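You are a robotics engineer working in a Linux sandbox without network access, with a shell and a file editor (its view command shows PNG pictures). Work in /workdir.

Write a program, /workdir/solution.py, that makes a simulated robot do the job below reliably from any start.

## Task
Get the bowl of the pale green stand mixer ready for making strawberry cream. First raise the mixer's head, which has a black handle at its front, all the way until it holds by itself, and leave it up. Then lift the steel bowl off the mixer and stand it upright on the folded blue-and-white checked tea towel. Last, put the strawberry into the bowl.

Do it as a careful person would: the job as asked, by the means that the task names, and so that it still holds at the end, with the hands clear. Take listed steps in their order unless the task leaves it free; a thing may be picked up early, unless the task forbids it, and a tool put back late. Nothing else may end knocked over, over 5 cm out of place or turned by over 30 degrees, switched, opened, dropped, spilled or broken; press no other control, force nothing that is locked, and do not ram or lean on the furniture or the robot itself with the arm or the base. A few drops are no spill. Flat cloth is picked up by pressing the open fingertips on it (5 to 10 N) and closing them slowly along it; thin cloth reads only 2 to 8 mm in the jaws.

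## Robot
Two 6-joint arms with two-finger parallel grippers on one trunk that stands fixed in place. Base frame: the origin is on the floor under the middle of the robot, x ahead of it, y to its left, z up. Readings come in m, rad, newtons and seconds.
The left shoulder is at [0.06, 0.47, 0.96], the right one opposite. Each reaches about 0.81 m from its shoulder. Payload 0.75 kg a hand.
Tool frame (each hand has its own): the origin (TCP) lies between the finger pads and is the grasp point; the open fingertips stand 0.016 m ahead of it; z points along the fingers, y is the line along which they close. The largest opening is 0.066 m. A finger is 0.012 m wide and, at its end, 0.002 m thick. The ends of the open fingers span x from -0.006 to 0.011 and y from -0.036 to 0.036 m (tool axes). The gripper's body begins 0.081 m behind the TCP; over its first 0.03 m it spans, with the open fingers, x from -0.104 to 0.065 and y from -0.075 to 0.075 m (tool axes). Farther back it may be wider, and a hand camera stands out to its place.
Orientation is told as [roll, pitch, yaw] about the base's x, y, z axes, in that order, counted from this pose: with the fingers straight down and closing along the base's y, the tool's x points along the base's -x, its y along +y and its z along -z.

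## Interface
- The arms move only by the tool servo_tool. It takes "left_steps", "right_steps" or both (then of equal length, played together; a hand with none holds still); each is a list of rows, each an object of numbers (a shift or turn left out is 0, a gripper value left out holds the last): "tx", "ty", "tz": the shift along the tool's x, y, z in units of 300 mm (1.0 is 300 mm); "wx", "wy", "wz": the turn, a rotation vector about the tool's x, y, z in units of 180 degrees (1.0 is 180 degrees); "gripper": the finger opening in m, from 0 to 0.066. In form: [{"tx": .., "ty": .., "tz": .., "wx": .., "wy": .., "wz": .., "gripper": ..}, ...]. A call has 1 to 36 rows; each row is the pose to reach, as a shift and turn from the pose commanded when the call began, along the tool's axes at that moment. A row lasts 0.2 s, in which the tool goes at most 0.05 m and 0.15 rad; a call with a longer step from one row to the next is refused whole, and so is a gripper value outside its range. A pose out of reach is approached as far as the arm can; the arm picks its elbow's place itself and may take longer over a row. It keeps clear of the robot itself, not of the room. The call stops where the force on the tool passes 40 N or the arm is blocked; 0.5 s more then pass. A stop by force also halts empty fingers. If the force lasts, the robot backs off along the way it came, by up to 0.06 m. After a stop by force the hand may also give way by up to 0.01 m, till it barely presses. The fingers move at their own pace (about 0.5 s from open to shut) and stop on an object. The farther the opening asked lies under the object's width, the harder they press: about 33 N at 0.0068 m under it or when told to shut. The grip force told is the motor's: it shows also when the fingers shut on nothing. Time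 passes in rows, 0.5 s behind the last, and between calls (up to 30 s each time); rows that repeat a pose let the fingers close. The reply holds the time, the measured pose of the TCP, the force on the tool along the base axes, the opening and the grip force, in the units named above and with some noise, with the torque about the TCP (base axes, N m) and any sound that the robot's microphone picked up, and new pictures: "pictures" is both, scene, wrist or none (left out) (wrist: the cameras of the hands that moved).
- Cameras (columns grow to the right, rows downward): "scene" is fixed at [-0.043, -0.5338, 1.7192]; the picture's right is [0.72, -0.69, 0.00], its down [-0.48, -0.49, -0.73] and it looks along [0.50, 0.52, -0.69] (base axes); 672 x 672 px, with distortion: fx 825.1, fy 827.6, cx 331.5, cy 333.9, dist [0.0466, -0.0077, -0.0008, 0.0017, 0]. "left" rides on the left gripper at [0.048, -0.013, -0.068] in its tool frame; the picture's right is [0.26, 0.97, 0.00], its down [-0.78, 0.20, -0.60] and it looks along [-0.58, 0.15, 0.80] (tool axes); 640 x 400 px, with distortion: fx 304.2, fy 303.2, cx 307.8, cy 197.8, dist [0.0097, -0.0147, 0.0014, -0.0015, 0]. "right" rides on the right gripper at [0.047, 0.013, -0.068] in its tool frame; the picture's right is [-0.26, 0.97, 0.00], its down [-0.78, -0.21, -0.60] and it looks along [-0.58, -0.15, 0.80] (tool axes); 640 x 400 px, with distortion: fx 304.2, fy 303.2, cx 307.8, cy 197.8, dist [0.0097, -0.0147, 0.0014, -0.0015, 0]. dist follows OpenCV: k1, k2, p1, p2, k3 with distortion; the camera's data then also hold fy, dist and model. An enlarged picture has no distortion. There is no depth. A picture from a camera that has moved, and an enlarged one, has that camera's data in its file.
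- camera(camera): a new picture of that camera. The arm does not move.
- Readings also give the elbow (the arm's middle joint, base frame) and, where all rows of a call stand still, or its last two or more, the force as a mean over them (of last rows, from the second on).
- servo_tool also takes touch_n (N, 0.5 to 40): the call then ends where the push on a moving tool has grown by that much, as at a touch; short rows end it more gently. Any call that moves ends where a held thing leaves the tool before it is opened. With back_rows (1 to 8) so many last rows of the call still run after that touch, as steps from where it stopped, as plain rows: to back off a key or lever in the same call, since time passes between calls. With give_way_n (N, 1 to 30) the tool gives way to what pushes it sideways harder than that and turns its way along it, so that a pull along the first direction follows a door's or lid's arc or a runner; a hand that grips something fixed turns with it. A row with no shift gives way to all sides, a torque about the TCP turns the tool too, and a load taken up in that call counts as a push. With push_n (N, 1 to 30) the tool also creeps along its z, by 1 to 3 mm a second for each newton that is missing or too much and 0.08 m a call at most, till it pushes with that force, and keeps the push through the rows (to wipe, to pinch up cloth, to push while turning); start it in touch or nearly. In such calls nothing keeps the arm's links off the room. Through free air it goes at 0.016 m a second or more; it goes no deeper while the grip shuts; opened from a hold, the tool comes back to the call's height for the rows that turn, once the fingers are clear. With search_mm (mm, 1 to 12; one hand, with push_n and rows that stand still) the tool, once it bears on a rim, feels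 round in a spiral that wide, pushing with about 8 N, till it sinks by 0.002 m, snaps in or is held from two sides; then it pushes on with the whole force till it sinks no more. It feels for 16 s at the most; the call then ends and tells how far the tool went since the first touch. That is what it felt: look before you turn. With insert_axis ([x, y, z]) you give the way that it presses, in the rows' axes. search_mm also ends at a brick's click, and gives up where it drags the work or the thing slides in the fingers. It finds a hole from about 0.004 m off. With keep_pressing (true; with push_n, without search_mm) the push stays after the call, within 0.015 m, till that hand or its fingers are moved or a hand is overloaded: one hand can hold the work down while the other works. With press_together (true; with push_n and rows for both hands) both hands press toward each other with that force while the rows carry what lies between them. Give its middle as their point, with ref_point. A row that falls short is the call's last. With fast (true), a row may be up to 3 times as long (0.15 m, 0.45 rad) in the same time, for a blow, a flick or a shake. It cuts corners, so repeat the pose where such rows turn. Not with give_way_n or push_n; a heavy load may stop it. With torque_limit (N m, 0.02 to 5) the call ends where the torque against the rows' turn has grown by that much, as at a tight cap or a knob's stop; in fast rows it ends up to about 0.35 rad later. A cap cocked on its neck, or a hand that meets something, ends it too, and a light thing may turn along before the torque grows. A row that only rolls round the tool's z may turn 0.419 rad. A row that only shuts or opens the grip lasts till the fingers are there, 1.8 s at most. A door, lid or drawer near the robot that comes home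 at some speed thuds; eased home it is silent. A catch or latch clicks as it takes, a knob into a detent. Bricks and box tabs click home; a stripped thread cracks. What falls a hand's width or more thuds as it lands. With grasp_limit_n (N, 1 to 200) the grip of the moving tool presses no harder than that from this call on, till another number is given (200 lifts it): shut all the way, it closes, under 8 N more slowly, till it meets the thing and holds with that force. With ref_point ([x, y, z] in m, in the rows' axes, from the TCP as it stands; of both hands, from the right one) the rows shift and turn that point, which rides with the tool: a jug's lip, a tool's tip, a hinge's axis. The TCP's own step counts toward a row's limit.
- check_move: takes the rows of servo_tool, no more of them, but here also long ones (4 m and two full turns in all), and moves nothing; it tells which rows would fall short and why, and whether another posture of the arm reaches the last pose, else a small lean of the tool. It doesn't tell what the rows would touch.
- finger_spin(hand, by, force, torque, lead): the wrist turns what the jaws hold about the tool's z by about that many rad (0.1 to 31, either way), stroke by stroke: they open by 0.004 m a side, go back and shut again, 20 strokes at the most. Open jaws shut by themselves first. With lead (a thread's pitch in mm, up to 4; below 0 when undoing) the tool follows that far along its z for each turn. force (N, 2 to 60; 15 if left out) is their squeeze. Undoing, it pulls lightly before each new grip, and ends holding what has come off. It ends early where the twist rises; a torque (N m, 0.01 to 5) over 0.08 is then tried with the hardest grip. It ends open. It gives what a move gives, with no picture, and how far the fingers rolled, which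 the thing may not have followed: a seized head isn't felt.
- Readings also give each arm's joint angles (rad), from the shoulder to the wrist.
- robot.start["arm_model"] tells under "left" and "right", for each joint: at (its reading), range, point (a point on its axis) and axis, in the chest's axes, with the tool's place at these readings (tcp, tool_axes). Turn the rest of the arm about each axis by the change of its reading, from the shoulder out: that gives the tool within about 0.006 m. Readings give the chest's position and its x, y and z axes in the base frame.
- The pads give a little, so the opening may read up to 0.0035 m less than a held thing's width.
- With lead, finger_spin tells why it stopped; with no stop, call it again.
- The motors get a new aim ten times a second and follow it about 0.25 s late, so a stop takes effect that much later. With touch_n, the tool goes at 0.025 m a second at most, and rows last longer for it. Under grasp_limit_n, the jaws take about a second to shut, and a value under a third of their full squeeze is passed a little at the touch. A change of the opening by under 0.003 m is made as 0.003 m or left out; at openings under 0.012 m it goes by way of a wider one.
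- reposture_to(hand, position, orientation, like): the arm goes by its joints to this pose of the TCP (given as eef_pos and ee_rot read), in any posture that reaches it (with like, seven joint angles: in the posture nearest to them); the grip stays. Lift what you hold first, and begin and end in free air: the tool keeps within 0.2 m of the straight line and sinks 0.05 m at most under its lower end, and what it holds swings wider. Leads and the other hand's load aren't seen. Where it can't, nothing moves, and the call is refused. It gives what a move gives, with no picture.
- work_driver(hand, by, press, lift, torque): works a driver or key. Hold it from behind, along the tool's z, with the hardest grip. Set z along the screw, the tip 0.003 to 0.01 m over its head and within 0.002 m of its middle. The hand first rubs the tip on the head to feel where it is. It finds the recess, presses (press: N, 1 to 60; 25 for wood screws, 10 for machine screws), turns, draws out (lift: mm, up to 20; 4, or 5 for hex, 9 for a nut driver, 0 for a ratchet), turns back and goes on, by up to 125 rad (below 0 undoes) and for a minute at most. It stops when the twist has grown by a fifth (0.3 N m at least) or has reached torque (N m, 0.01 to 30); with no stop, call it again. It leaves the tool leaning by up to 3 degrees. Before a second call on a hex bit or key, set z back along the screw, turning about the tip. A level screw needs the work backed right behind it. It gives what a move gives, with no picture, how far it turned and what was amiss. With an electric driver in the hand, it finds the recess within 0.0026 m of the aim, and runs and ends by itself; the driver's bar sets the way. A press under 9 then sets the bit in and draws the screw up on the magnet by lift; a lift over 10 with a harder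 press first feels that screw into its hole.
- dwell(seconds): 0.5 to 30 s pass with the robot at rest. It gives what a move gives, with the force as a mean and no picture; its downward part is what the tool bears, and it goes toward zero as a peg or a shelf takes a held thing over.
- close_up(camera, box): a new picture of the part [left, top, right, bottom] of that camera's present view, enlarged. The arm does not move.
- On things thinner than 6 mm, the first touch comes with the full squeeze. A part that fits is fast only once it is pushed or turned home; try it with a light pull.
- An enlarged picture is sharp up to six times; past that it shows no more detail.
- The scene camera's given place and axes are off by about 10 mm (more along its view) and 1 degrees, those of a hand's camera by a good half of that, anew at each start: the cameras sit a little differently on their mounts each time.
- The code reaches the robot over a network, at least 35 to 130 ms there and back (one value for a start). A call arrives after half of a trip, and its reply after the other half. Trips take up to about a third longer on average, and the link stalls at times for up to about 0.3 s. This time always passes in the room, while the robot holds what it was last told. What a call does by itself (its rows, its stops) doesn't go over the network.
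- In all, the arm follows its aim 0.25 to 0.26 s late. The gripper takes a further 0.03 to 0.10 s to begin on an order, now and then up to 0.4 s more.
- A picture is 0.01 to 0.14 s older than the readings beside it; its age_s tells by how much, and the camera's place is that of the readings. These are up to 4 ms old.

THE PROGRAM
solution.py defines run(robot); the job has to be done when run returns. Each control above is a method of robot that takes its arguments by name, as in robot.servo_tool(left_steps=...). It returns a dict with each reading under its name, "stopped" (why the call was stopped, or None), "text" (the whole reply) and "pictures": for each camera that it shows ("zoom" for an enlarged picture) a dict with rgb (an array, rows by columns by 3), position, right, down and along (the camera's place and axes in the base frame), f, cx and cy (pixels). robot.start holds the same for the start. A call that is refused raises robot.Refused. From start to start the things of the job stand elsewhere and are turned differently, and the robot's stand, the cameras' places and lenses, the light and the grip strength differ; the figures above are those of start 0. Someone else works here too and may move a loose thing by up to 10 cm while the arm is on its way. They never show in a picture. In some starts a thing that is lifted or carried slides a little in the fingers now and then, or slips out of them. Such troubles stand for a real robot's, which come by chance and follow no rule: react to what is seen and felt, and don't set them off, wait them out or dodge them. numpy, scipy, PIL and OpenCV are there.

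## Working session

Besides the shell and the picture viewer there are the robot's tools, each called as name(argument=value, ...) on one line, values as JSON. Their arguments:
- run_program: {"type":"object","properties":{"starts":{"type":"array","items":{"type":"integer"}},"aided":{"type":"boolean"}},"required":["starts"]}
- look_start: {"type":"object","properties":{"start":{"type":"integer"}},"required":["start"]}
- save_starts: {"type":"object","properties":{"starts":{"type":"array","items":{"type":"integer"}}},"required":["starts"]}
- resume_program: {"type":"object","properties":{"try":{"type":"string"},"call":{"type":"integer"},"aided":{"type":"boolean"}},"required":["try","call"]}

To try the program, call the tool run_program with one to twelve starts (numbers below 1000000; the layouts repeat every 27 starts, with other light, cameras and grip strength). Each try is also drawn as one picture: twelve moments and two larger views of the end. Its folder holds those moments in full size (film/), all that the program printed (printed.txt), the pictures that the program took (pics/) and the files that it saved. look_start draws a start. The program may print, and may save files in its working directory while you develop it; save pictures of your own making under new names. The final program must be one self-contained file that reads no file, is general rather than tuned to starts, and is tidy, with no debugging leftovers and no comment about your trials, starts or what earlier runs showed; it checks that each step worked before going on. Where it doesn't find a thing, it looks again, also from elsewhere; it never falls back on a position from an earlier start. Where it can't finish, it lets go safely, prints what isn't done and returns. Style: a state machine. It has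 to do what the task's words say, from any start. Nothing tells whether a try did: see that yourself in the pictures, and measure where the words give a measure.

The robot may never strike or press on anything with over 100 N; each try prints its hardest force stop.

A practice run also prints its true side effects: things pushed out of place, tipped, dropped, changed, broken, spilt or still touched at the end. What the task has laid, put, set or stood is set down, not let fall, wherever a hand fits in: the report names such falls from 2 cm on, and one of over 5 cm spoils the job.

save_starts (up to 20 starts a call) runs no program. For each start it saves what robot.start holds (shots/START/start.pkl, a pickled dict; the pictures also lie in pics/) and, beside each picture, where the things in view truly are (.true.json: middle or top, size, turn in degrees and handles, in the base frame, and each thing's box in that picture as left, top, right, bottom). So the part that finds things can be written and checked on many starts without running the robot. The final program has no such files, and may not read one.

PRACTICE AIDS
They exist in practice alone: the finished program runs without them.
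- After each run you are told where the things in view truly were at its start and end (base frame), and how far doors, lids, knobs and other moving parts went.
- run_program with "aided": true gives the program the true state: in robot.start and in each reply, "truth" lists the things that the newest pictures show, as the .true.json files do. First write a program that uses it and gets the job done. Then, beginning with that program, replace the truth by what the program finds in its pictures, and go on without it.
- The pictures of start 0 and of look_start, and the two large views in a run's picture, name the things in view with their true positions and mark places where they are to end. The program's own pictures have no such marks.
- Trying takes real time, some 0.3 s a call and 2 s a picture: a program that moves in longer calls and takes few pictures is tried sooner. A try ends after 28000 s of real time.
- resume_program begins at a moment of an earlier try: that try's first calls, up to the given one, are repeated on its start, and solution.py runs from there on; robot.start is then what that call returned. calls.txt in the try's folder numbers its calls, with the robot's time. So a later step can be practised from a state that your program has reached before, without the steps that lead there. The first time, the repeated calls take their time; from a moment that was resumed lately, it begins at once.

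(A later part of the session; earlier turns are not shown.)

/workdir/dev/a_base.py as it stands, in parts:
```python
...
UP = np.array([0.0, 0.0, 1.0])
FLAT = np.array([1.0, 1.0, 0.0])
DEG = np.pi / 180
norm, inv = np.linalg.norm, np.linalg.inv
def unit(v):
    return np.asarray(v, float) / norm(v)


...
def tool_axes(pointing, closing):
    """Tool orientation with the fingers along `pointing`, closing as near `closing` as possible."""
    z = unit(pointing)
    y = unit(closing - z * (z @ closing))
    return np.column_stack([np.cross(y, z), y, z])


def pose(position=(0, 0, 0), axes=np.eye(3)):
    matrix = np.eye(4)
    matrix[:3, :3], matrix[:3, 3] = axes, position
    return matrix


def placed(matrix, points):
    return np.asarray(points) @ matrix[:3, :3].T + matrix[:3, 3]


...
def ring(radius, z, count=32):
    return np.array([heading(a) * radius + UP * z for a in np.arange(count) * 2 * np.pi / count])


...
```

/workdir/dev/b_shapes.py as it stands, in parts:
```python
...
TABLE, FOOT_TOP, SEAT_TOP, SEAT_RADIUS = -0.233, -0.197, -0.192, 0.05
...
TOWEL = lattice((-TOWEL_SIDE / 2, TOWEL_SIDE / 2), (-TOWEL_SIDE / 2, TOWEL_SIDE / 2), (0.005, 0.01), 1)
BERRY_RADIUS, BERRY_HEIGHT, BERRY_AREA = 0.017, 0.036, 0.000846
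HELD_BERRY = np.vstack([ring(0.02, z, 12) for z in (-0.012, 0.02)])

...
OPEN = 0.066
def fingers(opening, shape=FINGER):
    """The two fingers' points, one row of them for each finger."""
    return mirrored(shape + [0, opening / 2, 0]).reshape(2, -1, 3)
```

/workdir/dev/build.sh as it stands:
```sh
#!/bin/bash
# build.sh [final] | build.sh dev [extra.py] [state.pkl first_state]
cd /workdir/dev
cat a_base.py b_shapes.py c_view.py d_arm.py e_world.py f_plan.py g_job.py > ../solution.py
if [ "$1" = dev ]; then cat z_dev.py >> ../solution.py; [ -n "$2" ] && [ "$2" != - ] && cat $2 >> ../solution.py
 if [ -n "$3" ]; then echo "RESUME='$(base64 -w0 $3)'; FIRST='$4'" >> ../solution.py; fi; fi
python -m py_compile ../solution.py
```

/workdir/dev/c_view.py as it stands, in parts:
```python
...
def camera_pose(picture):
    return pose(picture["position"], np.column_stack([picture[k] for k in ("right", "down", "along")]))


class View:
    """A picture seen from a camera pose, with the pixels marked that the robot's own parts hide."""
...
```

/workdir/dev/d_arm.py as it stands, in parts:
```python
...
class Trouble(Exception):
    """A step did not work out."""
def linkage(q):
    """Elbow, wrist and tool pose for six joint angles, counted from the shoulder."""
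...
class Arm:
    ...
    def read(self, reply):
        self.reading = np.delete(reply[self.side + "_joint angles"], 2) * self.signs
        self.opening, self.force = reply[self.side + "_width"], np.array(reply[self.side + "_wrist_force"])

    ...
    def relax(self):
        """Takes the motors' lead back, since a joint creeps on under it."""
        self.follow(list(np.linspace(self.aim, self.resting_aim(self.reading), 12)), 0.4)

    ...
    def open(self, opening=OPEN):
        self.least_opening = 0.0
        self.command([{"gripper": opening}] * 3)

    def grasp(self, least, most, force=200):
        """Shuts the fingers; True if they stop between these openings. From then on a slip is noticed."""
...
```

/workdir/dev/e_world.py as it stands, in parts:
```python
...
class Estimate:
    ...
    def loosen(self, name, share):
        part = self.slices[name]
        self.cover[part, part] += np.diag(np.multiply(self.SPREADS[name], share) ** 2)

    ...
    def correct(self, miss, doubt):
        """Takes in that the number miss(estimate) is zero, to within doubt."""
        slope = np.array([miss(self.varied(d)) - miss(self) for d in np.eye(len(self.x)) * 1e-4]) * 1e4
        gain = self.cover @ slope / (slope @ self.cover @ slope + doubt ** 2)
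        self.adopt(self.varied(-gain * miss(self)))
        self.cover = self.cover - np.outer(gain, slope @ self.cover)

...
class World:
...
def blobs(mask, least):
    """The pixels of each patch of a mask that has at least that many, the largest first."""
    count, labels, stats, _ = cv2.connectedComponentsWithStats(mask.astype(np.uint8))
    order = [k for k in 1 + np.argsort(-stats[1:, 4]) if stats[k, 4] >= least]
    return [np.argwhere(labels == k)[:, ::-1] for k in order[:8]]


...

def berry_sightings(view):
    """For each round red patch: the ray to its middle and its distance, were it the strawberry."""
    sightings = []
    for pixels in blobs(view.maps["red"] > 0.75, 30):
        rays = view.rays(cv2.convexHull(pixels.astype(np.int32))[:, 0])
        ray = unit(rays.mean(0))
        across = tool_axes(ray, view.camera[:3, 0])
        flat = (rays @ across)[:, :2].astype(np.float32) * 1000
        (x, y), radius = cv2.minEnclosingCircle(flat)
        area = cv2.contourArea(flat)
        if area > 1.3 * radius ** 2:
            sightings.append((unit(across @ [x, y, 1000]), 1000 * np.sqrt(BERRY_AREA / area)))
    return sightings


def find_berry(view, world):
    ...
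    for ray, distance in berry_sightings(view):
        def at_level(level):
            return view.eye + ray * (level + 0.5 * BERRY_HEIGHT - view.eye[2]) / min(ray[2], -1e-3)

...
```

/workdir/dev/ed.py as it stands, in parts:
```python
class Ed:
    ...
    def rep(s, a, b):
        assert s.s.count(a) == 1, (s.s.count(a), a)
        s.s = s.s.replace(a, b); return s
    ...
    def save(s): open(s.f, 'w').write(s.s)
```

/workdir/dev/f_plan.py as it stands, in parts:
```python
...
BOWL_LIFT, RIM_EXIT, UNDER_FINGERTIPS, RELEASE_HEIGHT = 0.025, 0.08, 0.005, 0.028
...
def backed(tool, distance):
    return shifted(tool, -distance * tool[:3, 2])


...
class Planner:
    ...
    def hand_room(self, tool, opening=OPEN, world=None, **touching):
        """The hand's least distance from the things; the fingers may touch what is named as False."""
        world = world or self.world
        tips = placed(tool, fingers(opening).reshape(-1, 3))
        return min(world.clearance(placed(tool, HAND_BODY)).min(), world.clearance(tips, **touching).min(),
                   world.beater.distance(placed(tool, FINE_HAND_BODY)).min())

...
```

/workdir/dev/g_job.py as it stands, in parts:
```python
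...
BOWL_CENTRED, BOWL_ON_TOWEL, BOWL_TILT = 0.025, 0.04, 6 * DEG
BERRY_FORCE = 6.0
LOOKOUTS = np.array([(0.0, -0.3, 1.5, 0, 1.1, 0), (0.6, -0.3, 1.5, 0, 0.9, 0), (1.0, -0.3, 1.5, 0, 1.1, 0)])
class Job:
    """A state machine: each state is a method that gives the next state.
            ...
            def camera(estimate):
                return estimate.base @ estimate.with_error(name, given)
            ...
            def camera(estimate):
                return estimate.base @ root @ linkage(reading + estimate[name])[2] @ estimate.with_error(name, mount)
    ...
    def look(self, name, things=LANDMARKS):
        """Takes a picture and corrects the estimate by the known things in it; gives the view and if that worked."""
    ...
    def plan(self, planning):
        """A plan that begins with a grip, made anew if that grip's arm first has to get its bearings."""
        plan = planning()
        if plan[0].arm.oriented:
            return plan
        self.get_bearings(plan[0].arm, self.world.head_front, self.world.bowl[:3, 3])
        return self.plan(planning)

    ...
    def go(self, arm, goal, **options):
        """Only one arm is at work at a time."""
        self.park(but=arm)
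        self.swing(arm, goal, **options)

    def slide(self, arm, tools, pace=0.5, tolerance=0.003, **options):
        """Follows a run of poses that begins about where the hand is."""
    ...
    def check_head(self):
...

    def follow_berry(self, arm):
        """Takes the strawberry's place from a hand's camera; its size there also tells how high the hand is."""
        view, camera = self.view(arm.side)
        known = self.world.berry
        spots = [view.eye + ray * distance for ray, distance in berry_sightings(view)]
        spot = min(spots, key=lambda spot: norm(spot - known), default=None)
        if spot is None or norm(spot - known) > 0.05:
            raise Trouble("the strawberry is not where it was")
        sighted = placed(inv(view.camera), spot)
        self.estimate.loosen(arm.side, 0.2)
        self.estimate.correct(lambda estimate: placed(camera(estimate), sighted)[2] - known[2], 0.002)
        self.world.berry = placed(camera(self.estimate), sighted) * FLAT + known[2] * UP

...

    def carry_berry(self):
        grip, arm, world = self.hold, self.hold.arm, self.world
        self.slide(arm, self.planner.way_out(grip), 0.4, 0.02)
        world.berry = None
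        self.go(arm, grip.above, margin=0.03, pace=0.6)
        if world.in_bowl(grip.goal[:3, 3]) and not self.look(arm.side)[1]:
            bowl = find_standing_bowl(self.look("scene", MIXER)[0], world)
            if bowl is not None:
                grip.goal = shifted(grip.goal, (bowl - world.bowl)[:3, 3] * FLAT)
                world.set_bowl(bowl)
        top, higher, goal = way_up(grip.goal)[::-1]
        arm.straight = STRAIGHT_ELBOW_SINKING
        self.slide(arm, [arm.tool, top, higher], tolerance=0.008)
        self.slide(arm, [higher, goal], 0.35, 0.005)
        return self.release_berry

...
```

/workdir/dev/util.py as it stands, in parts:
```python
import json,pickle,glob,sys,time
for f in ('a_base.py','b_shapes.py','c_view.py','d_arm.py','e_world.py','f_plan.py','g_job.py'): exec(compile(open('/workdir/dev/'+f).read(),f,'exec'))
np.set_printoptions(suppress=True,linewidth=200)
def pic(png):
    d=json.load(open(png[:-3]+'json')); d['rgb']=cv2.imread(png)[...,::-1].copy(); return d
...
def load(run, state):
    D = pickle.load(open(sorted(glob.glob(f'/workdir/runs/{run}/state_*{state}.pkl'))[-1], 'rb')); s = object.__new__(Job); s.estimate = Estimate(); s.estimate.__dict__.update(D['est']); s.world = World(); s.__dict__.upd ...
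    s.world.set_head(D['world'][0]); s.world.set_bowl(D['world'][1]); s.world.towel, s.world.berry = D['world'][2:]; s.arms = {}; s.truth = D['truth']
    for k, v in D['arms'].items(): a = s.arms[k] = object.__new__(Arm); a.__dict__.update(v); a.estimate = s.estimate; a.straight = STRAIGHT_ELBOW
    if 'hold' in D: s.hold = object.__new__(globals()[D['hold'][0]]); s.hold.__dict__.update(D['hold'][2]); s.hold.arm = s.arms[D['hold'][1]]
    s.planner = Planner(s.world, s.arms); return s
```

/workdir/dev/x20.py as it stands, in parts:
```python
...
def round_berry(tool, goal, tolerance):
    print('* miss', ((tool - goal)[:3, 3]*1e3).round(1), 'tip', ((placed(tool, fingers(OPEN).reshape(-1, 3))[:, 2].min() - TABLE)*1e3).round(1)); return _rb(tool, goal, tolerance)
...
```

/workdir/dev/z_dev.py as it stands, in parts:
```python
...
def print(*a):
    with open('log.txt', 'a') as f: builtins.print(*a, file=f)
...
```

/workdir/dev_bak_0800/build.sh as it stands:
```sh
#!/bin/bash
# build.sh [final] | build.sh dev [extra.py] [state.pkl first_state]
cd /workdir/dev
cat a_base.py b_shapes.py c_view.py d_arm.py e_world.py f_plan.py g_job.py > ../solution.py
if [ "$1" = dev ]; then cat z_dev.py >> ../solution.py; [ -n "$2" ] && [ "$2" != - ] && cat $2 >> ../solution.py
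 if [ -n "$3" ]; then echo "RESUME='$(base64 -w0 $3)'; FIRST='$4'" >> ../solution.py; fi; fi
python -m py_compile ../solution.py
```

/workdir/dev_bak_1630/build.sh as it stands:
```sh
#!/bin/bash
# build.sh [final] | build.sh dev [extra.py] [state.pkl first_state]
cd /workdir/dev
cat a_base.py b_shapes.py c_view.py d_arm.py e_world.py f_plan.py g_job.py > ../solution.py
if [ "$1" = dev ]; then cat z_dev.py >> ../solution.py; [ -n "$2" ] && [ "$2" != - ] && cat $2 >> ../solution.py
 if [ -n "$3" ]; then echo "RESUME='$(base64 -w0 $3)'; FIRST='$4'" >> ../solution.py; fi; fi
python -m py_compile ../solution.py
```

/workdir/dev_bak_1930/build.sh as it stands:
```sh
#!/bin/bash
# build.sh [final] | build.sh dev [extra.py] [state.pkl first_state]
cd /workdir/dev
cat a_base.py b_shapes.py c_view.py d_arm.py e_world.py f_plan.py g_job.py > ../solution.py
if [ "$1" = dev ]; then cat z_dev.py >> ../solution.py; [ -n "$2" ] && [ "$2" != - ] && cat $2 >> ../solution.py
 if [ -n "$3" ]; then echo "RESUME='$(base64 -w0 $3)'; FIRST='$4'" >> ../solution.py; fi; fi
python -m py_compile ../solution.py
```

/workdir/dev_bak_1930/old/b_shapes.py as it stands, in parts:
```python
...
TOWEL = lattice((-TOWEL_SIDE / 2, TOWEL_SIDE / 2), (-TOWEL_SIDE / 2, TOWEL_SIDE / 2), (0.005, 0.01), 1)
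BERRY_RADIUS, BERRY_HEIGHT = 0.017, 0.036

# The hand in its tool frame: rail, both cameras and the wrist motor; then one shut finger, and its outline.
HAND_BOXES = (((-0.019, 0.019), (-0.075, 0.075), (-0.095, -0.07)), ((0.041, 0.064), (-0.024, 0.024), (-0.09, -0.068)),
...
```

```bash
cd /workdir/dev; cat ed.py; python - <<'E'
from ed import Ed
Ed('b_shapes.py').rep('''BERRY_RADIUS, BERRY_HEIGHT, BERRY_AREA = 0.017, 0.036, 0.000846
''','''BERRY_RADIUS, BERRY_HEIGHT = 0.017, 0.036
BERRY = np.vstack([ring(r, z, 14) for r, z in ((0.011, -0.018), (0.017, -0.0105), (0.0148, 0.003), (0.0037, 0.018))])
''').save()
s=open('e_world.py').read()
a=s.index('def berry_sightings'); b=s.index('        def at_level(level):')
s=s[:a]+'''def bundle(lines, sideways):
    """The ray to the middle of some lines of sight, the solid angle that they span and their widest angle from it."""
    rays = lines / norm(lines, axis=1, keepdims=True)
    across = tool_axes(rays.mean(0), sideways)
    flat = cv2.convexHull((rays @ across)[:, :2].astype(np.float32) * 1000)
    (x, y), radius = cv2.minEnclosingCircle(flat)
    return unit(across @ [x, y, 1000]), cv2.contourArea(flat) / 1e6, radius / 1000


def berry_sightings(view):
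    """For each round red patch: the ray and the distance to where the strawberry would stand to look so."""
    sightings, sideways = [], view.camera[:3, 0]
    for pixels in blobs(view.maps["red"] > 0.75, 30):
        middle, size, radius = bundle(view.rays(cv2.convexHull(pixels.astype(np.int32))[:, 0]), sideways)
        if size > 1.3 * radius ** 2:
            ray, distance = middle, BERRY_RADIUS / radius
            for _ in range(3):
                its_middle, its_size, _ = bundle(ray * distance + BERRY, sideways)
                ray, distance = unit(ray + middle - its_middle), distance * np.sqrt(RED_SHARE * its_size / size)
            sightings.append((ray, distance))
    return sightings


def find_berry(view, world):
    """The middle of the strawberry, lying in the bowl or on whatever else is there; or None."""
    for ray, distance in berry_sightings(view):
'''+s[b:]
open('e_world.py','w').write(s)
s=open('g_job.py').read()
a=s.index('    def follow_berry'); b=s.index('    def carry_berry')
s=s[:a]+'''    def note_berry(self, arm, spot):
        """Takes in where the strawberry lies from a hand; as its own height is known, that tells the hand's."""
        height, from_hand = self.world.berry[2], placed(inv(arm.tool), spot)

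        def place(estimate):
            tool = estimate.base @ pose(arm.shoulder) @ linkage(arm.reading + estimate[arm.side])[2]
            return placed(tool, from_hand)

        self.estimate.loosen(arm.side, 0.3)
        self.estimate.correct(lambda estimate: place(estimate)[2] - height, 0.001)
        self.world.berry = place(self.estimate) * FLAT + height * UP

    def follow_berry(self, arm):
        """Looks for the strawberry near its known place with a hand's camera."""
        view, known = self.view(arm.side)[0], self.world.berry
        spots = [view.eye + ray * distance for ray, distance in berry_sightings(view)]
        spot = min(spots, key=lambda spot: norm(spot - known), default=None)
        if spot is None or norm(spot - known) > 0.05:
            raise Trouble("the strawberry is not where it was")
        self.note_berry(arm, spot)

    def reach_berry(self):
        """Sinks the open fingers round the strawberry, and raises them again if they touch what it lies on."""
        grip, arm, world = self.hold, self.hold.arm, self.world
        tool, sag = grip.tool(world.berry), arm.sag
        self.slide(arm, [arm.tool, backed(tool, 0.035), tool], 0.3, 0.015)
        for _ in range(4):
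            if arm.force[2] > TOUCH_FORCE:
                arm.sag, above = sag, (arm.tool - tool)[2, 3]
                if above > 0.012:
                    raise Trouble("the hand met something on its way to the strawberry")
                self.note_berry(arm, world.berry + UP * (above + UNDER_FINGERTIPS))
                tool = grip.tool(world.berry)
            else:
                arm.relax()
                if round_berry(arm.tool, tool, 0.003):
                    break
            self.slide(arm, [arm.tool, tool], 0.3, 0.015)

    def grasp_berry(self):
        grip, start = self.plan(self.planner.berry_grip)
        arm, world = grip.arm, self.world
        self.go(arm, start)
        self.look(arm.side)
        self.follow_berry(arm)
        if self.planner.hand_room(grip.tool(world.berry), berry=False, table=False) < 0:
            raise Trouble("the strawberry lies too near something else for this grip")
        self.hold = grip
        self.slide(arm, [arm.tool, backed(grip.tool(world.berry), 0.045)])
        self.follow_berry(arm)
        self.reach_berry()
        if not arm.grasp(0.018, 0.045, BERRY_FORCE):
            raise Trouble("the fingers missed the strawberry")
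        if not round_berry(arm.tool, grip.tool(world.berry), 0.006):
            arm.open()
            raise Trouble("the fingers met the strawberry too far from its middle")
        return self.carry_berry

'''+s[b:]
s=s.replace("BERRY_FORCE = 6.0","BERRY_FORCE, TOUCH_FORCE = 6.0, 14.0")
open('g_job.py','w').write(s)
E
sed -i 's/^BERRY_RADIUS, BERRY_HEIGHT = 0.017, 0.036/BERRY_RADIUS, BERRY_HEIGHT, RED_SHARE = 0.017, 0.036, 1.0/' b_shapes.py
cat > t33.py <<'E'
exec(open('util.py').read())
data=pickle.load(open('/tmp/bd.pkl','rb')); rows=[]
for slope,eye,rays,(ray,dist),rt,f in data:
    d=pic(f); v=View(d,camera_pose(d)); r,D=sorted(berry_sightings(v),key=lambda s:s[1])[0]
    rows.append((slope,dist*1e3,(ray*dist-r*D)[2]*1e3,norm((ray*dist-r*D)[:2])*1e3))
rows=np.array(rows)
for lo,hi in ((15,25),(25,35),(35,45),(45,55),(65,75),(75,90)):
    s=rows[(rows[:,0]>=lo)&(rows[:,0]<hi)&(rows[:,1]<135)]
    if len(s): print(lo,hi,len(s),'dist',s[:,1].mean().round(),'old-new dz',s[:,2].mean().round(1),'+-',s[:,2].std().round(1),'dxy',s[:,3].mean().round(1))
E
python t33.py
```

```text
class Ed:
    def __init__(s, f): s.f = f; s.s = open(f).read()
    def rep(s, a, b):
        assert s.s.count(a) == 1, (s.s.count(a), a)
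        s.s = s.s.replace(a, b); return s
    def span(s, a, b, new):
        i = s.s.index(a); j = s.s.index(b, i + 1) if b else len(s.s)
        s.s = s.s[:i] + new + s.s[j:]; return s
    def save(s): open(s.f, 'w').write(s.s)
15 25 7 dist 121.0 old-new dz 0.8 +- 0.3 dxy 6.5
25 35 24 dist 111.0 old-new dz 1.1 +- 0.3 dxy 4.6
35 45 18 dist 108.0 old-new dz 0.7 +- 0.2 dxy 3.1
45 55 3 dist 126.0 old-new dz -1.1 +- 0.4 dxy 2.1
65 75 5 dist 123.0 old-new dz -3.4 +- 0.3 dxy 1.1
75 90 10 dist 113.0 old-new dz -6.4 +- 1.1 dxy 0.2
```

```bash
cd /workdir/dev; cat > x21.py <<'E'
BIAS = 0.010
def _fb(s, arm):
    view, known = s.view(arm.side)[0], s.world.berry
    spots = [view.eye + ray * distance for ray, distance in berry_sightings(view)]
    spot = min(spots, key=lambda spot: norm(spot - known), default=None)
    if spot is None or norm(spot - known) > 0.05: raise Trouble("the strawberry is not where it was")
    s.slope = round(np.arcsin(-unit(spot - view.eye)[2])/DEG)
    _nb(s, arm, spot - UP*BIAS)
_nb = Job.note_berry
def nb(s, arm, spot):
    print('* TOUCH slope', s.slope, arm.side, 'bias', round((placed(arm.tool, fingers(OPEN).reshape(-1, 3))[:, 2].min() - TABLE - BIAS)*1e3, 1), 'F', arm.force[2]); _nb(s, arm, spot)
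Job.follow_berry = _fb; Job.note_berry = nb
_rb = round_berry
def round_berry(tool, goal, tolerance):
    print('* miss', ((tool - goal)[:3, 3]*1e3).round(1), 'tip', ((placed(tool, fingers(OPEN).reshape(-1, 3))[:, 2].min() - TABLE)*1e3).round(1)); return _rb(tool, goal, tolerance)
E
./build.sh dev x21.py
```

```text
(no output)
```

run_program(starts=[224,225,226,227,228,229,230,231,232,233,216,218], aided=true)

```text
start 224: the program ran to its end; ended at 251 s after 111 calls; force stops 1, the hardest at 40 N; side effects: none; picture: runs/069_start224/film.png
truly, at the start (base frame, m): stand mixer head middle [0.637, -0.056, 1.036], turned to -0.0 degrees (shut 0.0, open 50.0); mixer bowl middle [0.593, -0.126, 0.866], turned -45.0 degrees; folded tea towel middle [0.509, 0.127, 0.758], turned -45.0 degrees; hulled strawberry middle [0.341, -0.126, 0.768], turned -10.0 degrees
truly, at the end (base frame, m): stand mixer head middle [0.696, 0.003, 1.111], turned to 49.2 degrees (shut 0.0, open 50.0); mixer bowl middle [0.544, 0.139, 0.842], turned 0.0 degrees; folded tea towel middle [0.509, 0.127, 0.758], turned -45.0 degrees; hulled strawberry middle [0.529, 0.125, 0.791], turned 0.0 degrees
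truly, parts that move: stand mixer head turns from 0 (shut) to 50 (open) degrees: -0 at the start, -0 to 50 on the way, 49.2 at the end; stand mixer beater turns from 0 (shut) to 180 (open) degrees: 0 at the start, 0 to 0 on the way, 0 at the end; stand mixer speed dial turns from 0 (shut) to 120 (open) degrees: 0 at the start, 0 to 0 on the way, 0 at the end

start 225: the program ran to its end; ended at 264 s after 110 calls; force stops 1, the hardest at 40 N; side effects: none; picture: runs/069_start225/film.png
truly, at the start (base frame, m): stand mixer head middle [0.637, -0.056, 1.036], turned to -0.0 degrees (shut 0.0, open 50.0); mixer bowl middle [0.593, -0.126, 0.866], turned -45.0 degrees; folded tea towel middle [0.509, 0.127, 0.758], turned -45.0 degrees; hulled strawberry middle [0.381, -0.032, 0.768], turned -11.0 degrees
truly, at the end (base frame, m): stand mixer head middle [0.697, 0.004, 1.111], turned to 49.6 degrees (shut 0.0, open 50.0); mixer bowl middle [0.532, 0.126, 0.842], turned -14.0 degrees; folded tea towel middle [0.509, 0.127, 0.758], turned -45.0 degrees; hulled strawberry middle [0.529, 0.124, 0.791], turned 29.0 degrees
truly, parts that move: stand mixer head turns from 0 (shut) to 50 (open) degrees: -0 at the start, -0 to 50 on the way, 49.6 at the end; stand mixer beater turns from 0 (shut) to 180 (open) degrees: 0 at the start, 0 to 0 on the way, 0 at the end

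start 226: the program ran to its end; ended at 392 s after 157 calls; force stops 0; side effects: none; picture: runs/069_start226/film.png
truly, at the start (base frame, m): stand mixer head middle [0.672, -0.091, 1.036], turned to -0.0 degrees (shut 0.0, open 50.0); mixer bowl middle [0.628, -0.161, 0.866], turned -45.0 degrees; folded tea towel middle [0.544, 0.092, 0.758], turned -45.0 degrees; hulled strawberry middle [0.402, -0.169, 0.768], turned 46.0 degrees
truly, at the end (base frame, m): stand mixer head middle [0.732, -0.031, 1.111], turned to 49.6 degrees (shut 0.0, open 50.0); mixer bowl middle [0.576, 0.095, 0.842], turned -14.0 degrees; folded tea towel middle [0.545, 0.092, 0.758], turned -45.0 degrees; hulled strawberry middle [0.582, 0.083, 0.791], turned 79.0 degrees
truly, parts that move: stand mixer head turns from 0 (shut) to 50 (open) degrees: -0 at the start, -0 to 50 on the way, 49.6 at the end; stand mixer beater turns from 0 (shut) to 180 (open) degrees: 0 at the start, 0 to 0.1 on the way, 0.1 at the end

start 227: the program ran to its end; ended at 457 s after 153 calls; force stops 3, the hardest at 40 N; side effects: none; picture: runs/069_start227/film.png
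truly, at the start (base frame, m): stand mixer head middle [0.708, -0.056, 1.036], turned to -0.0 degrees (shut 0.0, open 50.0); mixer bowl middle [0.663, -0.126, 0.866], turned -45.0 degrees; folded tea towel middle [0.58, 0.127, 0.758], turned -45.0 degrees; hulled strawberry middle [0.421, -0.133, 0.768], turned -112.0 degrees
truly, at the end (base frame, m): stand mixer head middle [0.763, 0.0, 1.109], turned to 46.9 degrees (shut 0.0, open 50.0); mixer bowl middle [0.6, 0.129, 0.842], turned -13.0 degrees; folded tea towel middle [0.58, 0.127, 0.758], turned -45.0 degrees; hulled strawberry middle [0.585, 0.124, 0.791], turned -102.0 degrees
truly, parts that move: stand mixer head turns from 0 (shut) to 50 (open) degrees: -0 at the start, -0 to 46.9 on the way, 46.9 at the end; stand mixer beater turns from 0 (shut) to 180 (open) degrees: 0 at the start, 0 to 0.1 on the way, 0.1 at the end

start 228: the program ran to its end; ended at 356 s after 115 calls; force stops 0; side effects: none; picture: runs/069_start228/film.png
truly, at the start (base frame, m): stand mixer head middle [0.637, -0.127, 1.036], turned to -0.0 degrees (shut 0.0, open 50.0); mixer bowl middle [0.593, -0.197, 0.866], turned -45.0 degrees; folded tea towel middle [0.509, 0.057, 0.758], turned -45.0 degrees; hulled strawberry middle [0.303, -0.169, 0.768], turned -16.0 degrees
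truly, at the end (base frame, m): stand mixer head middle [0.696, -0.067, 1.111], turned to 49.4 degrees (shut 0.0, open 50.0); mixer bowl middle [0.543, 0.054, 0.842], turned -15.0 degrees; folded tea towel middle [0.509, 0.057, 0.758], turned -45.0 degrees; hulled strawberry middle [0.553, 0.053, 0.792], turned -114.0 degrees; stand mixer beater middle [0.577, -0.187, 1.072], turned to 0.0 degrees (shut 0.0, open 180.0)
truly, parts that move: stand mixer head turns from 0 (shut) to 50 (open) degrees: -0 at the start, -0 to 50 on the way, 49.4 at the end; stand mixer beater turns from 0 (shut) to 180 (open) degrees: 0 at the start, 0 to 0 on the way, 0 at the end; stand mixer speed dial turns from 0 (shut) to 120 (open) degrees: 0 at the start, 0 to 0 on the way, 0 at the end

start 229: the program ran to its end; ended at 322 s after 116 calls; force stops 0; side effects: none; picture: runs/069_start229/film.png
truly, at the start (base frame, m): stand mixer head middle [0.637, -0.127, 1.036], turned to -0.0 degrees (shut 0.0, open 50.0); mixer bowl middle [0.593, -0.197, 0.866], turned -45.0 degrees; folded tea towel middle [0.509, 0.057, 0.758], turned -45.0 degrees; hulled strawberry middle [0.37, -0.129, 0.768], turned 38.0 degrees
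truly, at the end (base frame, m): stand mixer head middle [0.697, -0.066, 1.112], turned to 50.0 degrees (shut 0.0, open 50.0); mixer bowl middle [0.538, 0.057, 0.842], turned -12.0 degrees; folded tea towel middle [0.509, 0.057, 0.758], turned -45.0 degrees; hulled strawberry middle [0.54, 0.049, 0.791], turned 55.0 degrees; stand mixer beater middle [0.577, -0.187, 1.074], turned to 0.0 degrees (shut 0.0, open 180.0)
truly, parts that move: stand mixer head turns from 0 (shut) to 50 (open) degrees: -0 at the start, -0 to 50 on the way, 50 at the end; stand mixer beater turns from 0 (shut) to 180 (open) degrees: 0 at the start, 0 to 0 on the way, 0 at the end

start 230: the program ran to its end; ended at 467 s after 139 calls; force stops 0; side effects: none; picture: runs/069_start230/film.png
truly, at the start (base frame, m): stand mixer head middle [0.708, -0.056, 1.036], turned to -0.0 degrees (shut 0.0, open 50.0); mixer bowl middle [0.663, -0.126, 0.866], turned -45.0 degrees; folded tea towel middle [0.58, 0.127, 0.758], turned -45.0 degrees; hulled strawberry middle [0.489, -0.037, 0.768], turned 125.0 degrees
truly, at the end (base frame, m): stand mixer head middle [0.768, 0.004, 1.112], turned to 49.9 degrees (shut 0.0, open 50.0); mixer bowl middle [0.592, 0.108, 0.842], turned -17.0 degrees; folded tea towel middle [0.58, 0.127, 0.758], turned -45.0 degrees; hulled strawberry middle [0.599, 0.099, 0.791], turned 105.0 degrees
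truly, parts that move: stand mixer head turns from 0 (shut) to 50 (open) degrees: -0 at the start, -0 to 50 on the way, 49.9 at the end; stand mixer beater turns from 0 (shut) to 180 (open) degrees: 0 at the start, 0 to 0.1 on the way, 0.1 at the end; stand mixer speed dial turns from 0 (shut) to 120 (open) degrees: 0 at the start, 0 to 0 on the way, 0 at the end

start 231: the program ran to its end; ended at 414 s after 132 calls; force stops 1, the hardest at 40 N; side effects: none; picture: runs/069_start231/film.png
truly, at the start (base frame, m): stand mixer head middle [0.708, -0.056, 1.036], turned to -0.0 degrees (shut 0.0, open 50.0); mixer bowl middle [0.663, -0.126, 0.866], turned -45.0 degrees; folded tea towel middle [0.58, 0.127, 0.758], turned -45.0 degrees; hulled strawberry middle [0.486, 0.025, 0.768], turned -37.0 degrees
truly, at the end (base frame, m): stand mixer head middle [0.767, 0.004, 1.111], turned to 49.5 degrees (shut 0.0, open 50.0); mixer bowl middle [0.597, 0.123, 0.842], turned -9.0 degrees; folded tea towel middle [0.58, 0.127, 0.758], turned -45.0 degrees; hulled strawberry middle [0.594, 0.114, 0.791], turned -70.0 degrees
truly, parts that move: stand mixer head turns from 0 (shut) to 50 (open) degrees: -0 at the start, -0 to 49.5 on the way, 49.5 at the end; stand mixer beater turns from 0 (shut) to 180 (open) degrees: 0 at the start, 0 to 0.1 on the way, 0.1 at the end; stand mixer speed dial turns from 0 (shut) to 120 (open) degrees: 0 at the start, 0 to 0 on the way, 0 at the end

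start 232: the program ran to its end; ended at 233 s after 106 calls; force stops 1, the hardest at 40 N; side effects: none; picture: runs/069_start232/film.png
truly, at the start (base frame, m): stand mixer head middle [0.637, -0.056, 1.036], turned to -0.0 degrees (shut 0.0, open 50.0); mixer bowl middle [0.593, -0.126, 0.866], turned -45.0 degrees; folded tea towel middle [0.509, 0.127, 0.758], turned -45.0 degrees; hulled strawberry middle [0.403, -0.04, 0.768], turned -2.0 degrees
truly, at the end (base frame, m): stand mixer head middle [0.696, 0.004, 1.111], turned to 49.5 degrees (shut 0.0, open 50.0); mixer bowl middle [0.542, 0.134, 0.842], turned -2.0 degrees; folded tea towel middle [0.509, 0.127, 0.758], turned -45.0 degrees; hulled strawberry middle [0.543, 0.12, 0.791], turned 8.0 degrees
truly, parts that move: stand mixer head turns from 0 (shut) to 50 (open) degrees: -0 at the start, -0 to 50 on the way, 49.5 at the end; stand mixer beater turns from 0 (shut) to 180 (open) degrees: 0 at the start, 0 to 0 on the way, 0 at the end; stand mixer speed dial turns from 0 (shut) to 120 (open) degrees: 0 at the start, 0 to 0 on the way, 0 at the end

start 233: the program ran to its end; ended at 462 s after 137 calls; force stops 0; side effects: none; picture: runs/069_start233/film.png
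truly, at the start (base frame, m): stand mixer head middle [0.708, -0.056, 1.036], turned to -0.0 degrees (shut 0.0, open 50.0); mixer bowl middle [0.663, -0.126, 0.866], turned -45.0 degrees; folded tea towel middle [0.58, 0.127, 0.758], turned -45.0 degrees; hulled strawberry middle [0.422, -0.12, 0.768], turned 143.0 degrees
truly, at the end (base frame, m): stand mixer head middle [0.767, 0.004, 1.111], turned to 49.4 degrees (shut 0.0, open 50.0); mixer bowl middle [0.594, 0.117, 0.842], turned -19.0 degrees; folded tea towel middle [0.58, 0.127, 0.758], turned -45.0 degrees; hulled strawberry middle [0.589, 0.111, 0.791], turned 167.0 degrees
truly, parts that move: stand mixer head turns from 0 (shut) to 50 (open) degrees: -0 at the start, -0 to 49.4 on the way, 49.4 at the end; stand mixer beater turns from 0 (shut) to 180 (open) degrees: 0 at the start, 0 to 0.1 on the way, 0.1 at the end; stand mixer speed dial turns from 0 (shut) to 120 (open) degrees: 0 at the start, 0 to 0 on the way, 0 at the end

start 216: the program ran to its end; ended at 362 s after 144 calls; force stops 1, the hardest at 40 N; side effects: none; picture: runs/069_start216/film.png
truly, at the start (base frame, m): stand mixer head middle [0.672, -0.02, 1.036], turned to -0.0 degrees (shut 0.0, open 50.0); mixer bowl middle [0.628, -0.091, 0.866], turned -45.0 degrees; folded tea towel middle [0.544, 0.163, 0.758], turned -45.0 degrees; hulled strawberry middle [0.311, -0.115, 0.768], turned -101.0 degrees
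truly, at the end (base frame, m): stand mixer head middle [0.731, 0.038, 1.111], turned to 49.0 degrees (shut 0.0, open 50.0); mixer bowl middle [0.56, 0.157, 0.842], turned -15.0 degrees; folded tea towel middle [0.545, 0.163, 0.758], turned -45.0 degrees; hulled strawberry middle [0.55, 0.155, 0.791], turned -77.0 degrees
truly, parts that move: stand mixer head turns from 0 (shut) to 50 (open) degrees: -0 at the start, -0 to 49 on the way, 49 at the end; stand mixer beater turns from 0 (shut) to 180 (open) degrees: 0 at the start, 0 to 0.1 on the way, 0.1 at the end

start 218: the program ran to its end; ended at 311 s after 116 calls; force stops 0; side effects: none; picture: runs/069_start218/film.png
truly, at the start (base frame, m): stand mixer head middle [0.637, -0.127, 1.036], turned to -0.0 degrees (shut 0.0, open 50.0); mixer bowl middle [0.593, -0.197, 0.866], turned -45.0 degrees; folded tea towel middle [0.509, 0.057, 0.758], turned -45.0 degrees; hulled strawberry middle [0.381, -0.081, 0.768], turned 86.0 degrees
truly, at the end (base frame, m): stand mixer head middle [0.695, -0.069, 1.11], turned to 48.3 degrees (shut 0.0, open 50.0); mixer bowl middle [0.537, 0.057, 0.842], turned -5.0 degrees; folded tea towel middle [0.509, 0.057, 0.758], turned -45.0 degrees; hulled strawberry middle [0.544, 0.052, 0.791], turned 104.0 degrees; stand mixer beater middle [0.575, -0.188, 1.068], turned to 0.0 degrees (shut 0.0, open 180.0)
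truly, parts that move: stand mixer head turns from 0 (shut) to 50 (open) degrees: -0 at the start, -0 to 50 on the way, 48.3 at the end; stand mixer beater turns from 0 (shut) to 180 (open) degrees: 0 at the start, 0 to 0 on the way, 0 at the end
```

```bash
cd /workdir; for d in runs/069_start*; do echo "== $d"; grep -E "TOUCH|Trouble|\* miss|Traceback|Not done" $d/log.txt | cut -c1-110; done
```

```text
== runs/069_start216
* miss [-2.3  3.8  7.3] tip 12.2
* miss [-0.5  3.9  6.4] tip 11.4
* miss [-0.6  2.9  6.4] tip 11.4
* TOUCH slope 27 left bias 1.7 F 17.1
* miss [-0.1 -0.1 -0.3] tip 4.7
== runs/069_start218
* miss [-0.2  2.5  6.2] tip 10.9
* TOUCH slope 38 left bias -0.0 F 14.5
* miss [ 0.8  0.5 -3. ] tip 1.9
* miss [ 1.2  0.7 -1.8] tip 3.0
== runs/069_start224
* miss [-0.4  2.2  6.1] tip 11.0
* TOUCH slope 25 left bias 1.5 F 14.3
* miss [-0.2 -0.5 -0.5] tip 4.5
* miss [ 0.9 -0.9 -0.5] tip 4.4
== runs/069_start225
* miss [2.8 3.8 9. ] tip 13.9
* miss [1.5 4.  8.3] tip 13.0
* miss [2.4 3.7 8.5] tip 13.1
* TOUCH slope 36 left bias 2.5 F 19.9
* miss [-1.4  0.5  2.7] tip 7.5
== runs/069_start226
* TOUCH slope 65 right bias 5.2 F 22.2
* miss [ 0.5 -1.3 -1.3] tip 3.6
* miss [ 0.3 -1.3 -0.6] tip 4.3
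* miss [0.9 2.1 6.6] tip 11.5
* miss [1.6 3.1 6.9] tip 11.9
* miss [1.2 2.7 6.7] tip 11.6
* TOUCH slope 72 left bias 1.3 F 14.8
* miss [-0.8  0.1 -0. ] tip 4.8
Trouble: the left hand lost its hold.
* miss [-0.7  3.9  6.5] tip 11.3
* miss [-0.2  3.4  6. ] tip 10.8
* miss [-0.8  2.4  5.9] tip 10.7
* TOUCH slope 36 left bias 0.8 F 16.6
* miss [ 2.4 -0.5 -1.7] tip 3.1
== runs/069_start227
* miss [0.1 0.4 6.7] tip 11.6
* miss [-1.7  2.   5.6] tip 10.6
* miss [-1.6  0.2  6. ] tip 10.9
* TOUCH slope 15 left bias 0.7 F 16.2
* miss [-0.4 -1.9 -5.1] tip -0.4
== runs/069_start228
* miss [-0.4  0.8  9.2] tip 14.1
* TOUCH slope 74 left bias 2.5 F 16.2
* miss [-0.2  0.9 -3.8] tip 1.2
* miss [ 2.4 -0.4 -3.9] tip 1.1
== runs/069_start229
* miss [-0.8  2.3  7.3] tip 12.2
* miss [0.3 2.9 7.6] tip 12.5
* TOUCH slope 26 left bias 2.5 F 15.5
* miss [ 0.9 -1.  -4.6] tip 0.3
* miss [ 0.4  1.  -2.3] tip 2.6
== runs/069_start230
* miss [-0.3  0.8  5. ] tip 10.0
* miss [0.5 0.7 4.5] tip 9.5
* miss [0.3 1.8 5. ] tip 10.1
* TOUCH slope 24 left bias -0.4 F 16.3
* miss [-3.6 -0.8 -4.8] tip -0.1
== runs/069_start231
* miss [-0.7  2.2  4.5] tip 9.5
* miss [-1.5  1.3  4. ] tip 8.8
* miss [-1.1  0.5  3.8] tip 8.6
* miss [-0.4  1.3  3.7] tip 8.6
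* miss [-1.2 -0.3  4.1] tip 9.1
== runs/069_start232
* miss [1.5 3.5 8.7] tip 13.5
* TOUCH slope 34 left bias 3.5 F 15.7
* miss [ 0.5 -0.3  0.5] tip 5.4
* miss [ 1.8 -0.8  0.6] tip 5.5
== runs/069_start233
* miss [-1.7  3.1 10.6] tip 15.5
* miss [0.1 3.9 8.8] tip 13.8
* TOUCH slope 23 left bias 2.8 F 15.5
* miss [ 1.5 -0.7 -4.2] tip 0.7
* miss [ 1.4 -0.8 -3.6] tip 1.3
```

```bash
cd /workdir; awk '/== grasp_handle/,/== check_bowl/' runs/069_start227/log.txt | cut -c1-175 | tail -48
```

```text
   #15 t=28 r rows=3 F=[-3.5, -1.7, -12.9] w=0.0108 g=29.2 p [303 -11  77] q [ 0.52  0.27  1.59  0.03  0.18 -1.73]
from 1.5
   #16 t=29 r rows=4 F=[-0.4, -0.2, -12.0] w=0.0108 g=29.1 p [299 -10  91] q [ 0.52  0.26  1.58  0.04  0.16 -1.73]
from 3.1
   #17 t=31 r rows=5 F=[-4.5, -3.1, -13.7] w=0.0108 g=29.0 p [292 -11 111] q [ 0.53  0.26  1.56  0.05  0.11 -1.72]
from 5.9
   #18 t=33 r rows=8 F=[-21.3, -11.1, -7.2] w=0.0108 g=28.9 p [282 -10 135] q [ 0.53  0.27  1.52  0.02  0.05 -1.66]
from 9.9
   #19 t=35 r rows=6 F=[-19.4, -13.0, -9.1] w=0.0108 g=29.3 p [269 -10 158] q [ 0.54  0.3   1.46 -0.04 -0.01 -1.58]
from 15.1
   #20 t=37 r rows=6 F=[-21.9, -12.2, -7.9] w=0.0108 g=29.0 p [253 -11 180] q [ 0.55  0.34  1.39  0.08 -0.07 -1.67]
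from 20.2
   #21 t=39 r rows=8 F=[-21.8, -13.2, -10.0] w=0.0108 g=29.0 p [235 -11 201] q [ 0.55  0.39  1.29 -0.   -0.11 -1.57]
from 25.4
   #22 t=41 r rows=6 F=[-23.3, -15.7, -9.9] w=0.0106 g=28.8 p [215 -12 219] q [ 0.56  0.47  1.17  0.05 -0.17 -1.6 ]
from 30.7
   #23 t=48 r rows=36 F=[-5.6, -4.4, -3.0] w=0.0082 g=28.6 p [196 -12 234] q [ 0.57  0.55  1.01 -0.   -0.12 -1.52]
   #24 t=50 r rows=5 F=[-3.0, -4.7, 1.2] w=0.0082 g=28.8 p [195 -12 236] q [ 0.57  0.57  1.02  0.06 -0.21 -1.57]
from 36.0
   #25 t=58 r rows=36 F=[-7.1, -3.0, -0.6] w=0.0079 g=28.9 p [185 -13 242] q [ 0.57  0.62  0.92  0.05 -0.18 -1.56]
from 40.1
   #26 t=59 r rows=1 F=[-16.9, -11.4, -8.2] w=0.0079 g=28.3 p [185 -11 243] q [ 0.57  0.62  0.92  0.08 -0.18 -1.59]
   #27 t=61 r rows=3 F=[0.3, 1.0, -0.3] w=0.018 g=0.1 p [185 -11 242] q [ 0.57  0.62  0.92  0.08 -0.18 -1.59]
   #28 t=69 r rows=36 F=[3.8, 2.9, 7.4] w=0.018 g=0.0 p [196 -10 238] q [ 0.57  0.57  1.02  0.11 -0.25 -1.63]
   #29 t=70 r rows=3 F=[-0.6, -0.2, 4.6] w=0.0108 g=28.9 p [195 -11 239] q [ 0.57  0.57  1.02  0.07 -0.25 -1.57]
   #30 t=78 r rows=35 F=[-2.2, -3.6, 4.5] w=0.0108 g=29.2 p [188 -10 246] q [ 0.56  0.61  0.94 -0.02 -0.22 -1.47]
from 42.0
   #31 t=85 r rows=34 F=[-0.8, 0.8, 4.9] w=0.0108 g=29.2 p [181 -10 249] q [ 0.57  0.65  0.87 -0.   -0.21 -1.49]
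from 43.3
   #32 t=93 r rows=36 F=[0.8, -0.8, 4.4] w=0.0108 g=29.4 p [173 -10 253] q [ 0.57  0.7   0.79  0.   -0.19 -1.5 ]
   #33 t=94 r rows=2 F=[-3.5, -1.3, 4.0] w=0.0108 g=28.9 p [173 -10 254] q [ 0.57  0.7   0.79 -0.   -0.2  -1.5 ]
from 44.8
   #34 t=101 r rows=36 F=[11.1, 5.4, 5.5] w=0.0106 g=29.4 ['stopped in row 32: FORCE'] p [167  -9 257] q [ 0.57  0.74  0.7  -0.02 -0.16 -1.47]
from 46.6
* let go head 46.8 bowl [ 205    0 -116] tilt 0 yaw 0 foot 0.79 towel [  86 -220 -224] strawberry [ 382 -148 -214]
   #35 t=102 r rows=2 F=[30.8, 23.1, 6.2] w=0.0108 g=28.5 p [167 -11 257] q [ 0.57  0.74  0.71 -0.05 -0.16 -1.43]
   #36 t=104 r rows=3 F=[12.9, 9.0, 6.8] w=0.0235 g=0.0 p [168 -10 257] q [ 0.57  0.74  0.71 -0.02 -0.18 -1.46]
   #37 t=106 r rows=36 F=[0.2, -0.2, 1.8] w=0.0242 g=1.3 ['stopped in row 5: FORCE'] p [170 -11 262] q [ 0.57  0.72  0.72 -0.06 -0.14 -1.41]
   #38 t=108 r rows=36 F=[6.0, 2.7, 2.5] w=0.0245 g=2.2 ['stopped in row 7: FORCE'] p [171 -13 264] q [ 0.57  0.71  0.73 -0.04 -0.17 -1.43]
   #39 t=115 r rows=36 F=[11.4, 9.7, 3.7] w=0.024 g=1.6 p [181 -14 260] q [ 0.57  0.66  0.85 -0.02 -0.27 -1.48]
   #40 t=123 r rows=36 F=[4.6, 2.2, -6.7] w=0.0235 g=0.1 p [196 -16 263] q [ 0.57  0.59  0.97 -0.   -0.32 -1.49]
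   #41 t=131 r rows=36 F=[20.9, 12.9, 4.7] w=0.0235 g=0.2 p [232 -25 260] q [ 0.57  0.44  1.24 -0.02 -0.44 -1.48]
   #42 t=133 r rows=5 F=[20.2, 11.6, 2.8] w=0.0235 g=0.1 p [258 -30 262] q [ 0.57  0.34  1.38 -0.01 -0.48 -1.48]
   #43 t=134 r rows=3 F=[-0.9, -0.4, -1.6] w=0.066 g=0.1 p [258 -30 261] q [ 0.57  0.34  1.38 -0.01 -0.48 -1.48]
== check_head call 43 cpu 5 head 46.8 bowl [ 205    0 -116] tilt 0 yaw 0 foot 0.79 towel [  86 -220 -224] strawberry [ 382 -148 -214]
  look#44 scene True rim:75/79 foot:28/32 shift [-0.1  0.7  0.2] [-0. -0. -0.] |z| 0.1 mixer err [ 7.  7. -2.  3.]
* find_head 47.0
== check_bowl call 44 cpu 6 head 46.8 bowl [ 205    0 -116] tilt 0 yaw 0 foot 0.79 towel [  86 -220 -224] strawberry [ 382 -148 -214]
```

```bash
cd /workdir; grep -n -B14 -A22 "lost its hold" runs/069_start226/log.txt | cut -c1-190; python - <<'E'
import glob,re
for f in sorted(glob.glob('runs/06[39]_start*/log.txt')):
    t=None; o=[]
    for l in open(f):
        m=re.match(r'== check_head.* head (\S+)',l)
        if m: t=float(m[1])
        m=re.match(r'\* find_head ([\d.]+)',l)
        if m: o.append(f'{t}/{m[1]}')
    print(f[5:17],o[0],' '.join(x.split('/')[1] for x in o[1:]),end=' || ')
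E
```

```text
182-   #114 t=293 l rows=4 F=[-2.0, 5.5, 13.0] w=0.066 g=0.0 p [ 345 -216 -207] q [-1.02  0.89  1.31 -0.66  0.3  -2.28]
183-   #115 t=294 l rows=2 F=[-0.4, 1.5, 3.7] w=0.066 g=0.0 p [ 345 -216 -207] q [-1.02  0.89  1.31 -0.66  0.3  -2.28]
184-* miss [1.6 3.1 6.9] tip 11.9
185-   #116 t=295 l rows=4 F=[-6.5, 8.4, 12.3] w=0.066 g=0.1 p [ 345 -217 -207] q [-1.02  0.89  1.31 -0.66  0.31 -2.28]
186-   #117 t=296 l rows=2 F=[-4.5, 3.9, 4.1] w=0.066 g=0.0 p [ 345 -217 -207] q [-1.02  0.89  1.31 -0.64  0.31 -2.3 ]
187-* miss [1.2 2.7 6.7] tip 11.6
188-   #118 t=298 l rows=4 F=[-1.1, 0.0, 14.8] w=0.066 g=0.1 p [ 345 -217 -208] q [-1.02  0.89  1.31 -0.64  0.31 -2.3 ]
189-* TOUCH slope 72 left bias 1.3 F 14.8
190-   #119 t=300 l rows=8 F=[11.9, -17.9, -11.8] w=0.066 g=0.0 p [ 343 -225 -216] q [-1.02  0.89  1.34 -0.69  0.3  -2.25]
191-   #120 t=305 l rows=9 F=[8.4, -12.9, -3.6] w=0.0302 g=4.0 p [ 342 -224 -214] q [-1.02  0.88  1.35 -0.69  0.29 -2.24]
192-* miss [-0.8  0.1 -0. ] tip 4.8
193-== carry_berry call 120 cpu 49 head 49.6 bowl [  70 -215 -140] tilt 0 yaw 31 foot 0.767 towel [  85 -219 -224] strawberry [ 340 -226 -213]
194-   #121 t=308 l rows=13 F=[11.3, -16.7, -6.7] w=0.0302 g=3.7 p [ 311 -281  -88] q [-0.98  0.47  1.65 -0.54  0.41 -2.37]
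195-   #122 t=311 l rows=36 F=[-2.3, 3.0, -0.9] w=0.0062 g=0.0 ['heard: thud', 'stopped in row 8: the held thing left the tool']
196:Trouble: the left hand lost its hold.
197-== recover call 122 cpu 49 head 49.6 bowl [  70 -215 -140] tilt 0 yaw 31 foot 0.767 towel [  85 -219 -224] strawberry [ 279 -275 -214]
198-* let go head 49.6 bowl [  70 -215 -140] tilt 0 yaw 31 foot 0.767 towel [  85 -219 -224] strawberry [ 279 -275 -214]
199-   #123 t=312 l rows=3 F=[-1.6, 1.9, -0.8] w=0.0465 g=0.1 p [ 274 -249  -56] q [-0.91  0.48  1.51 -0.45  0.5  -1.97]
200-   #124 t=317 l rows=19 F=[12.7, -16.3, 2.4] w=0.0465 g=0.1 p [ 248 -310   78] q [-0.86  0.14  1.57 -0.39  0.75 -2.05]
201-   #125 t=318 l rows=3 F=[10.3, -13.1, 0.6] w=0.066 g=0.1 p [ 247 -311   78] q [-0.85  0.14  1.57 -0.39  0.76 -2.05]
202-== check_head call 125 cpu 49 head 49.6 bowl [  70 -215 -140] tilt 0 yaw 31 foot 0.767 towel [  85 -219 -224] strawberry [ 279 -275 -214]
203-  look#126 scene True rim:55/65 foot:29/39 shift [-0.1  0.3 -0.2] [-0. -0.  0.] |z| 0.2 mixer err [-2. -4. -0. -8.]
204-* find_head 49.2
205-== check_bowl call 126 cpu 50 head 49.6 bowl [  70 -215 -140] tilt 0 yaw 31 foot 0.767 towel [  85 -219 -224] strawberry [ 279 -275 -214]
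206-  look#127 scene True head:138/150 handle:37/40 foot:30/39 shift [ 0.1  0.5 -0.5] [-0. -0.  0.] |z| 0.3 mixer err [-2. -4.  0. -8.]
207-* fit_bowl mid [  73 -215 -141] foot [  73 -216 -216] tilt 0.2
208-* find_towel None
209-== check_berry call 127 cpu 50 head 49.6 bowl [  70 -215 -140] tilt 0 yaw 31 foot 0.767 towel [  85 -219 -224] strawberry [ 279 -275 -214]
210-  look#128 scene True head:138/150 handle:37/40 foot:29/39 rim:58/65 shift [-0.   0.3 -0.4] [-0. -0.  0.] |z| 0.2 mixer err [-2. -4.  0. -8.]
211-* find_berry [ 280 -276 -215]
212-== grasp_berry call 128 cpu 50 head 49.6 bowl [  70 -215 -140] tilt 0 yaw 31 foot 0.767 towel [  85 -219 -224] strawberry [ 279 -275 -214]
213-* berry_grip left tilt 30 goal [  65 -183 -178] 31 [-0.9  0.4  1.8 -0.4  0.5  0.8] [-0.6  0.6  1.3 -0.   0.8  0. ]
214-   #129 t=334 l rows=27 F=[3.5, -1.7, 6.7] w=0.066 g=0.2 p [ 256 -318 -120] q [-0.89  0.43  1.75 -0.44  0.51  0.76]
215-  look#130 left False head:0/0 handle:0/0 foot:12/21 rim:0/0 shift [0. 0. 0.] [0. 0. 0.] |z| 0.5 mixer err [-2. -4.  0. -8.]
216-* follow [ 282 -266 -215] shift [ 1  7 10]
217-   #132 t=336 l rows=6 F=[-10.3, 15.3, 4.9] w=0.066 g=0.0 p [ 270 -286 -171] q [-0.92  0.63  1.6  -0.46  0.46  0.77]
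218-* follow [ 282 -265 -215] shift [0 0 1]
063_start212 49.7/49.4 50.0 49.4 || 063_start213 49.8/49.8 49.6 49.4 49.4 || 063_start214 50.0/49.7 49.3 49.3 49.2 || 063_start215 49.7/49.6 49.9 49.8 49.9 49.9 || 063_start216 49.9/49.8 50.0 50.1 50.1 || 063_start217 50.0/49.3 48.7 48.8 48.7 48.3 || 063_start218 49.9/49.9 49.8 49.9 || 063_start219 49.3/49.0 48.8 48.7 48.8 48.6 || 063_start220 49.8/50.1 50.1 50.1 || 063_start221 49.1/48.6 48.8 48.8 48.8 || 063_start222 50.0/48.7 48.0 47.7 || 063_start223 50.0/49.6 47.9 47.4 || 069_start216 48.8/49.0 48.9 49.1 49.2 || 069_start218 48.3/48.4 48.1 48.2 || 069_start224 49.1/48.9 48.7 48.5 || 069_start225 49.6/50.0 49.7 49.8 || 069_start226 49.5/49.3 49.2 49.2 49.3 || 069_start227 46.8/47.0 46.8 47.0 47.2 || 069_start228 49.3/49.3 49.5 49.7 || 069_start229 50.0/49.5 49.6 49.7 || 069_start230 49.9/50.0 49.6 49.5 || 069_start231 49.5/49.7 49.4 49.4 || 069_start232 49.4/49.6 49.4 49.4 || 069_start233 49.3/49.7 49.3 49.3 || 
```

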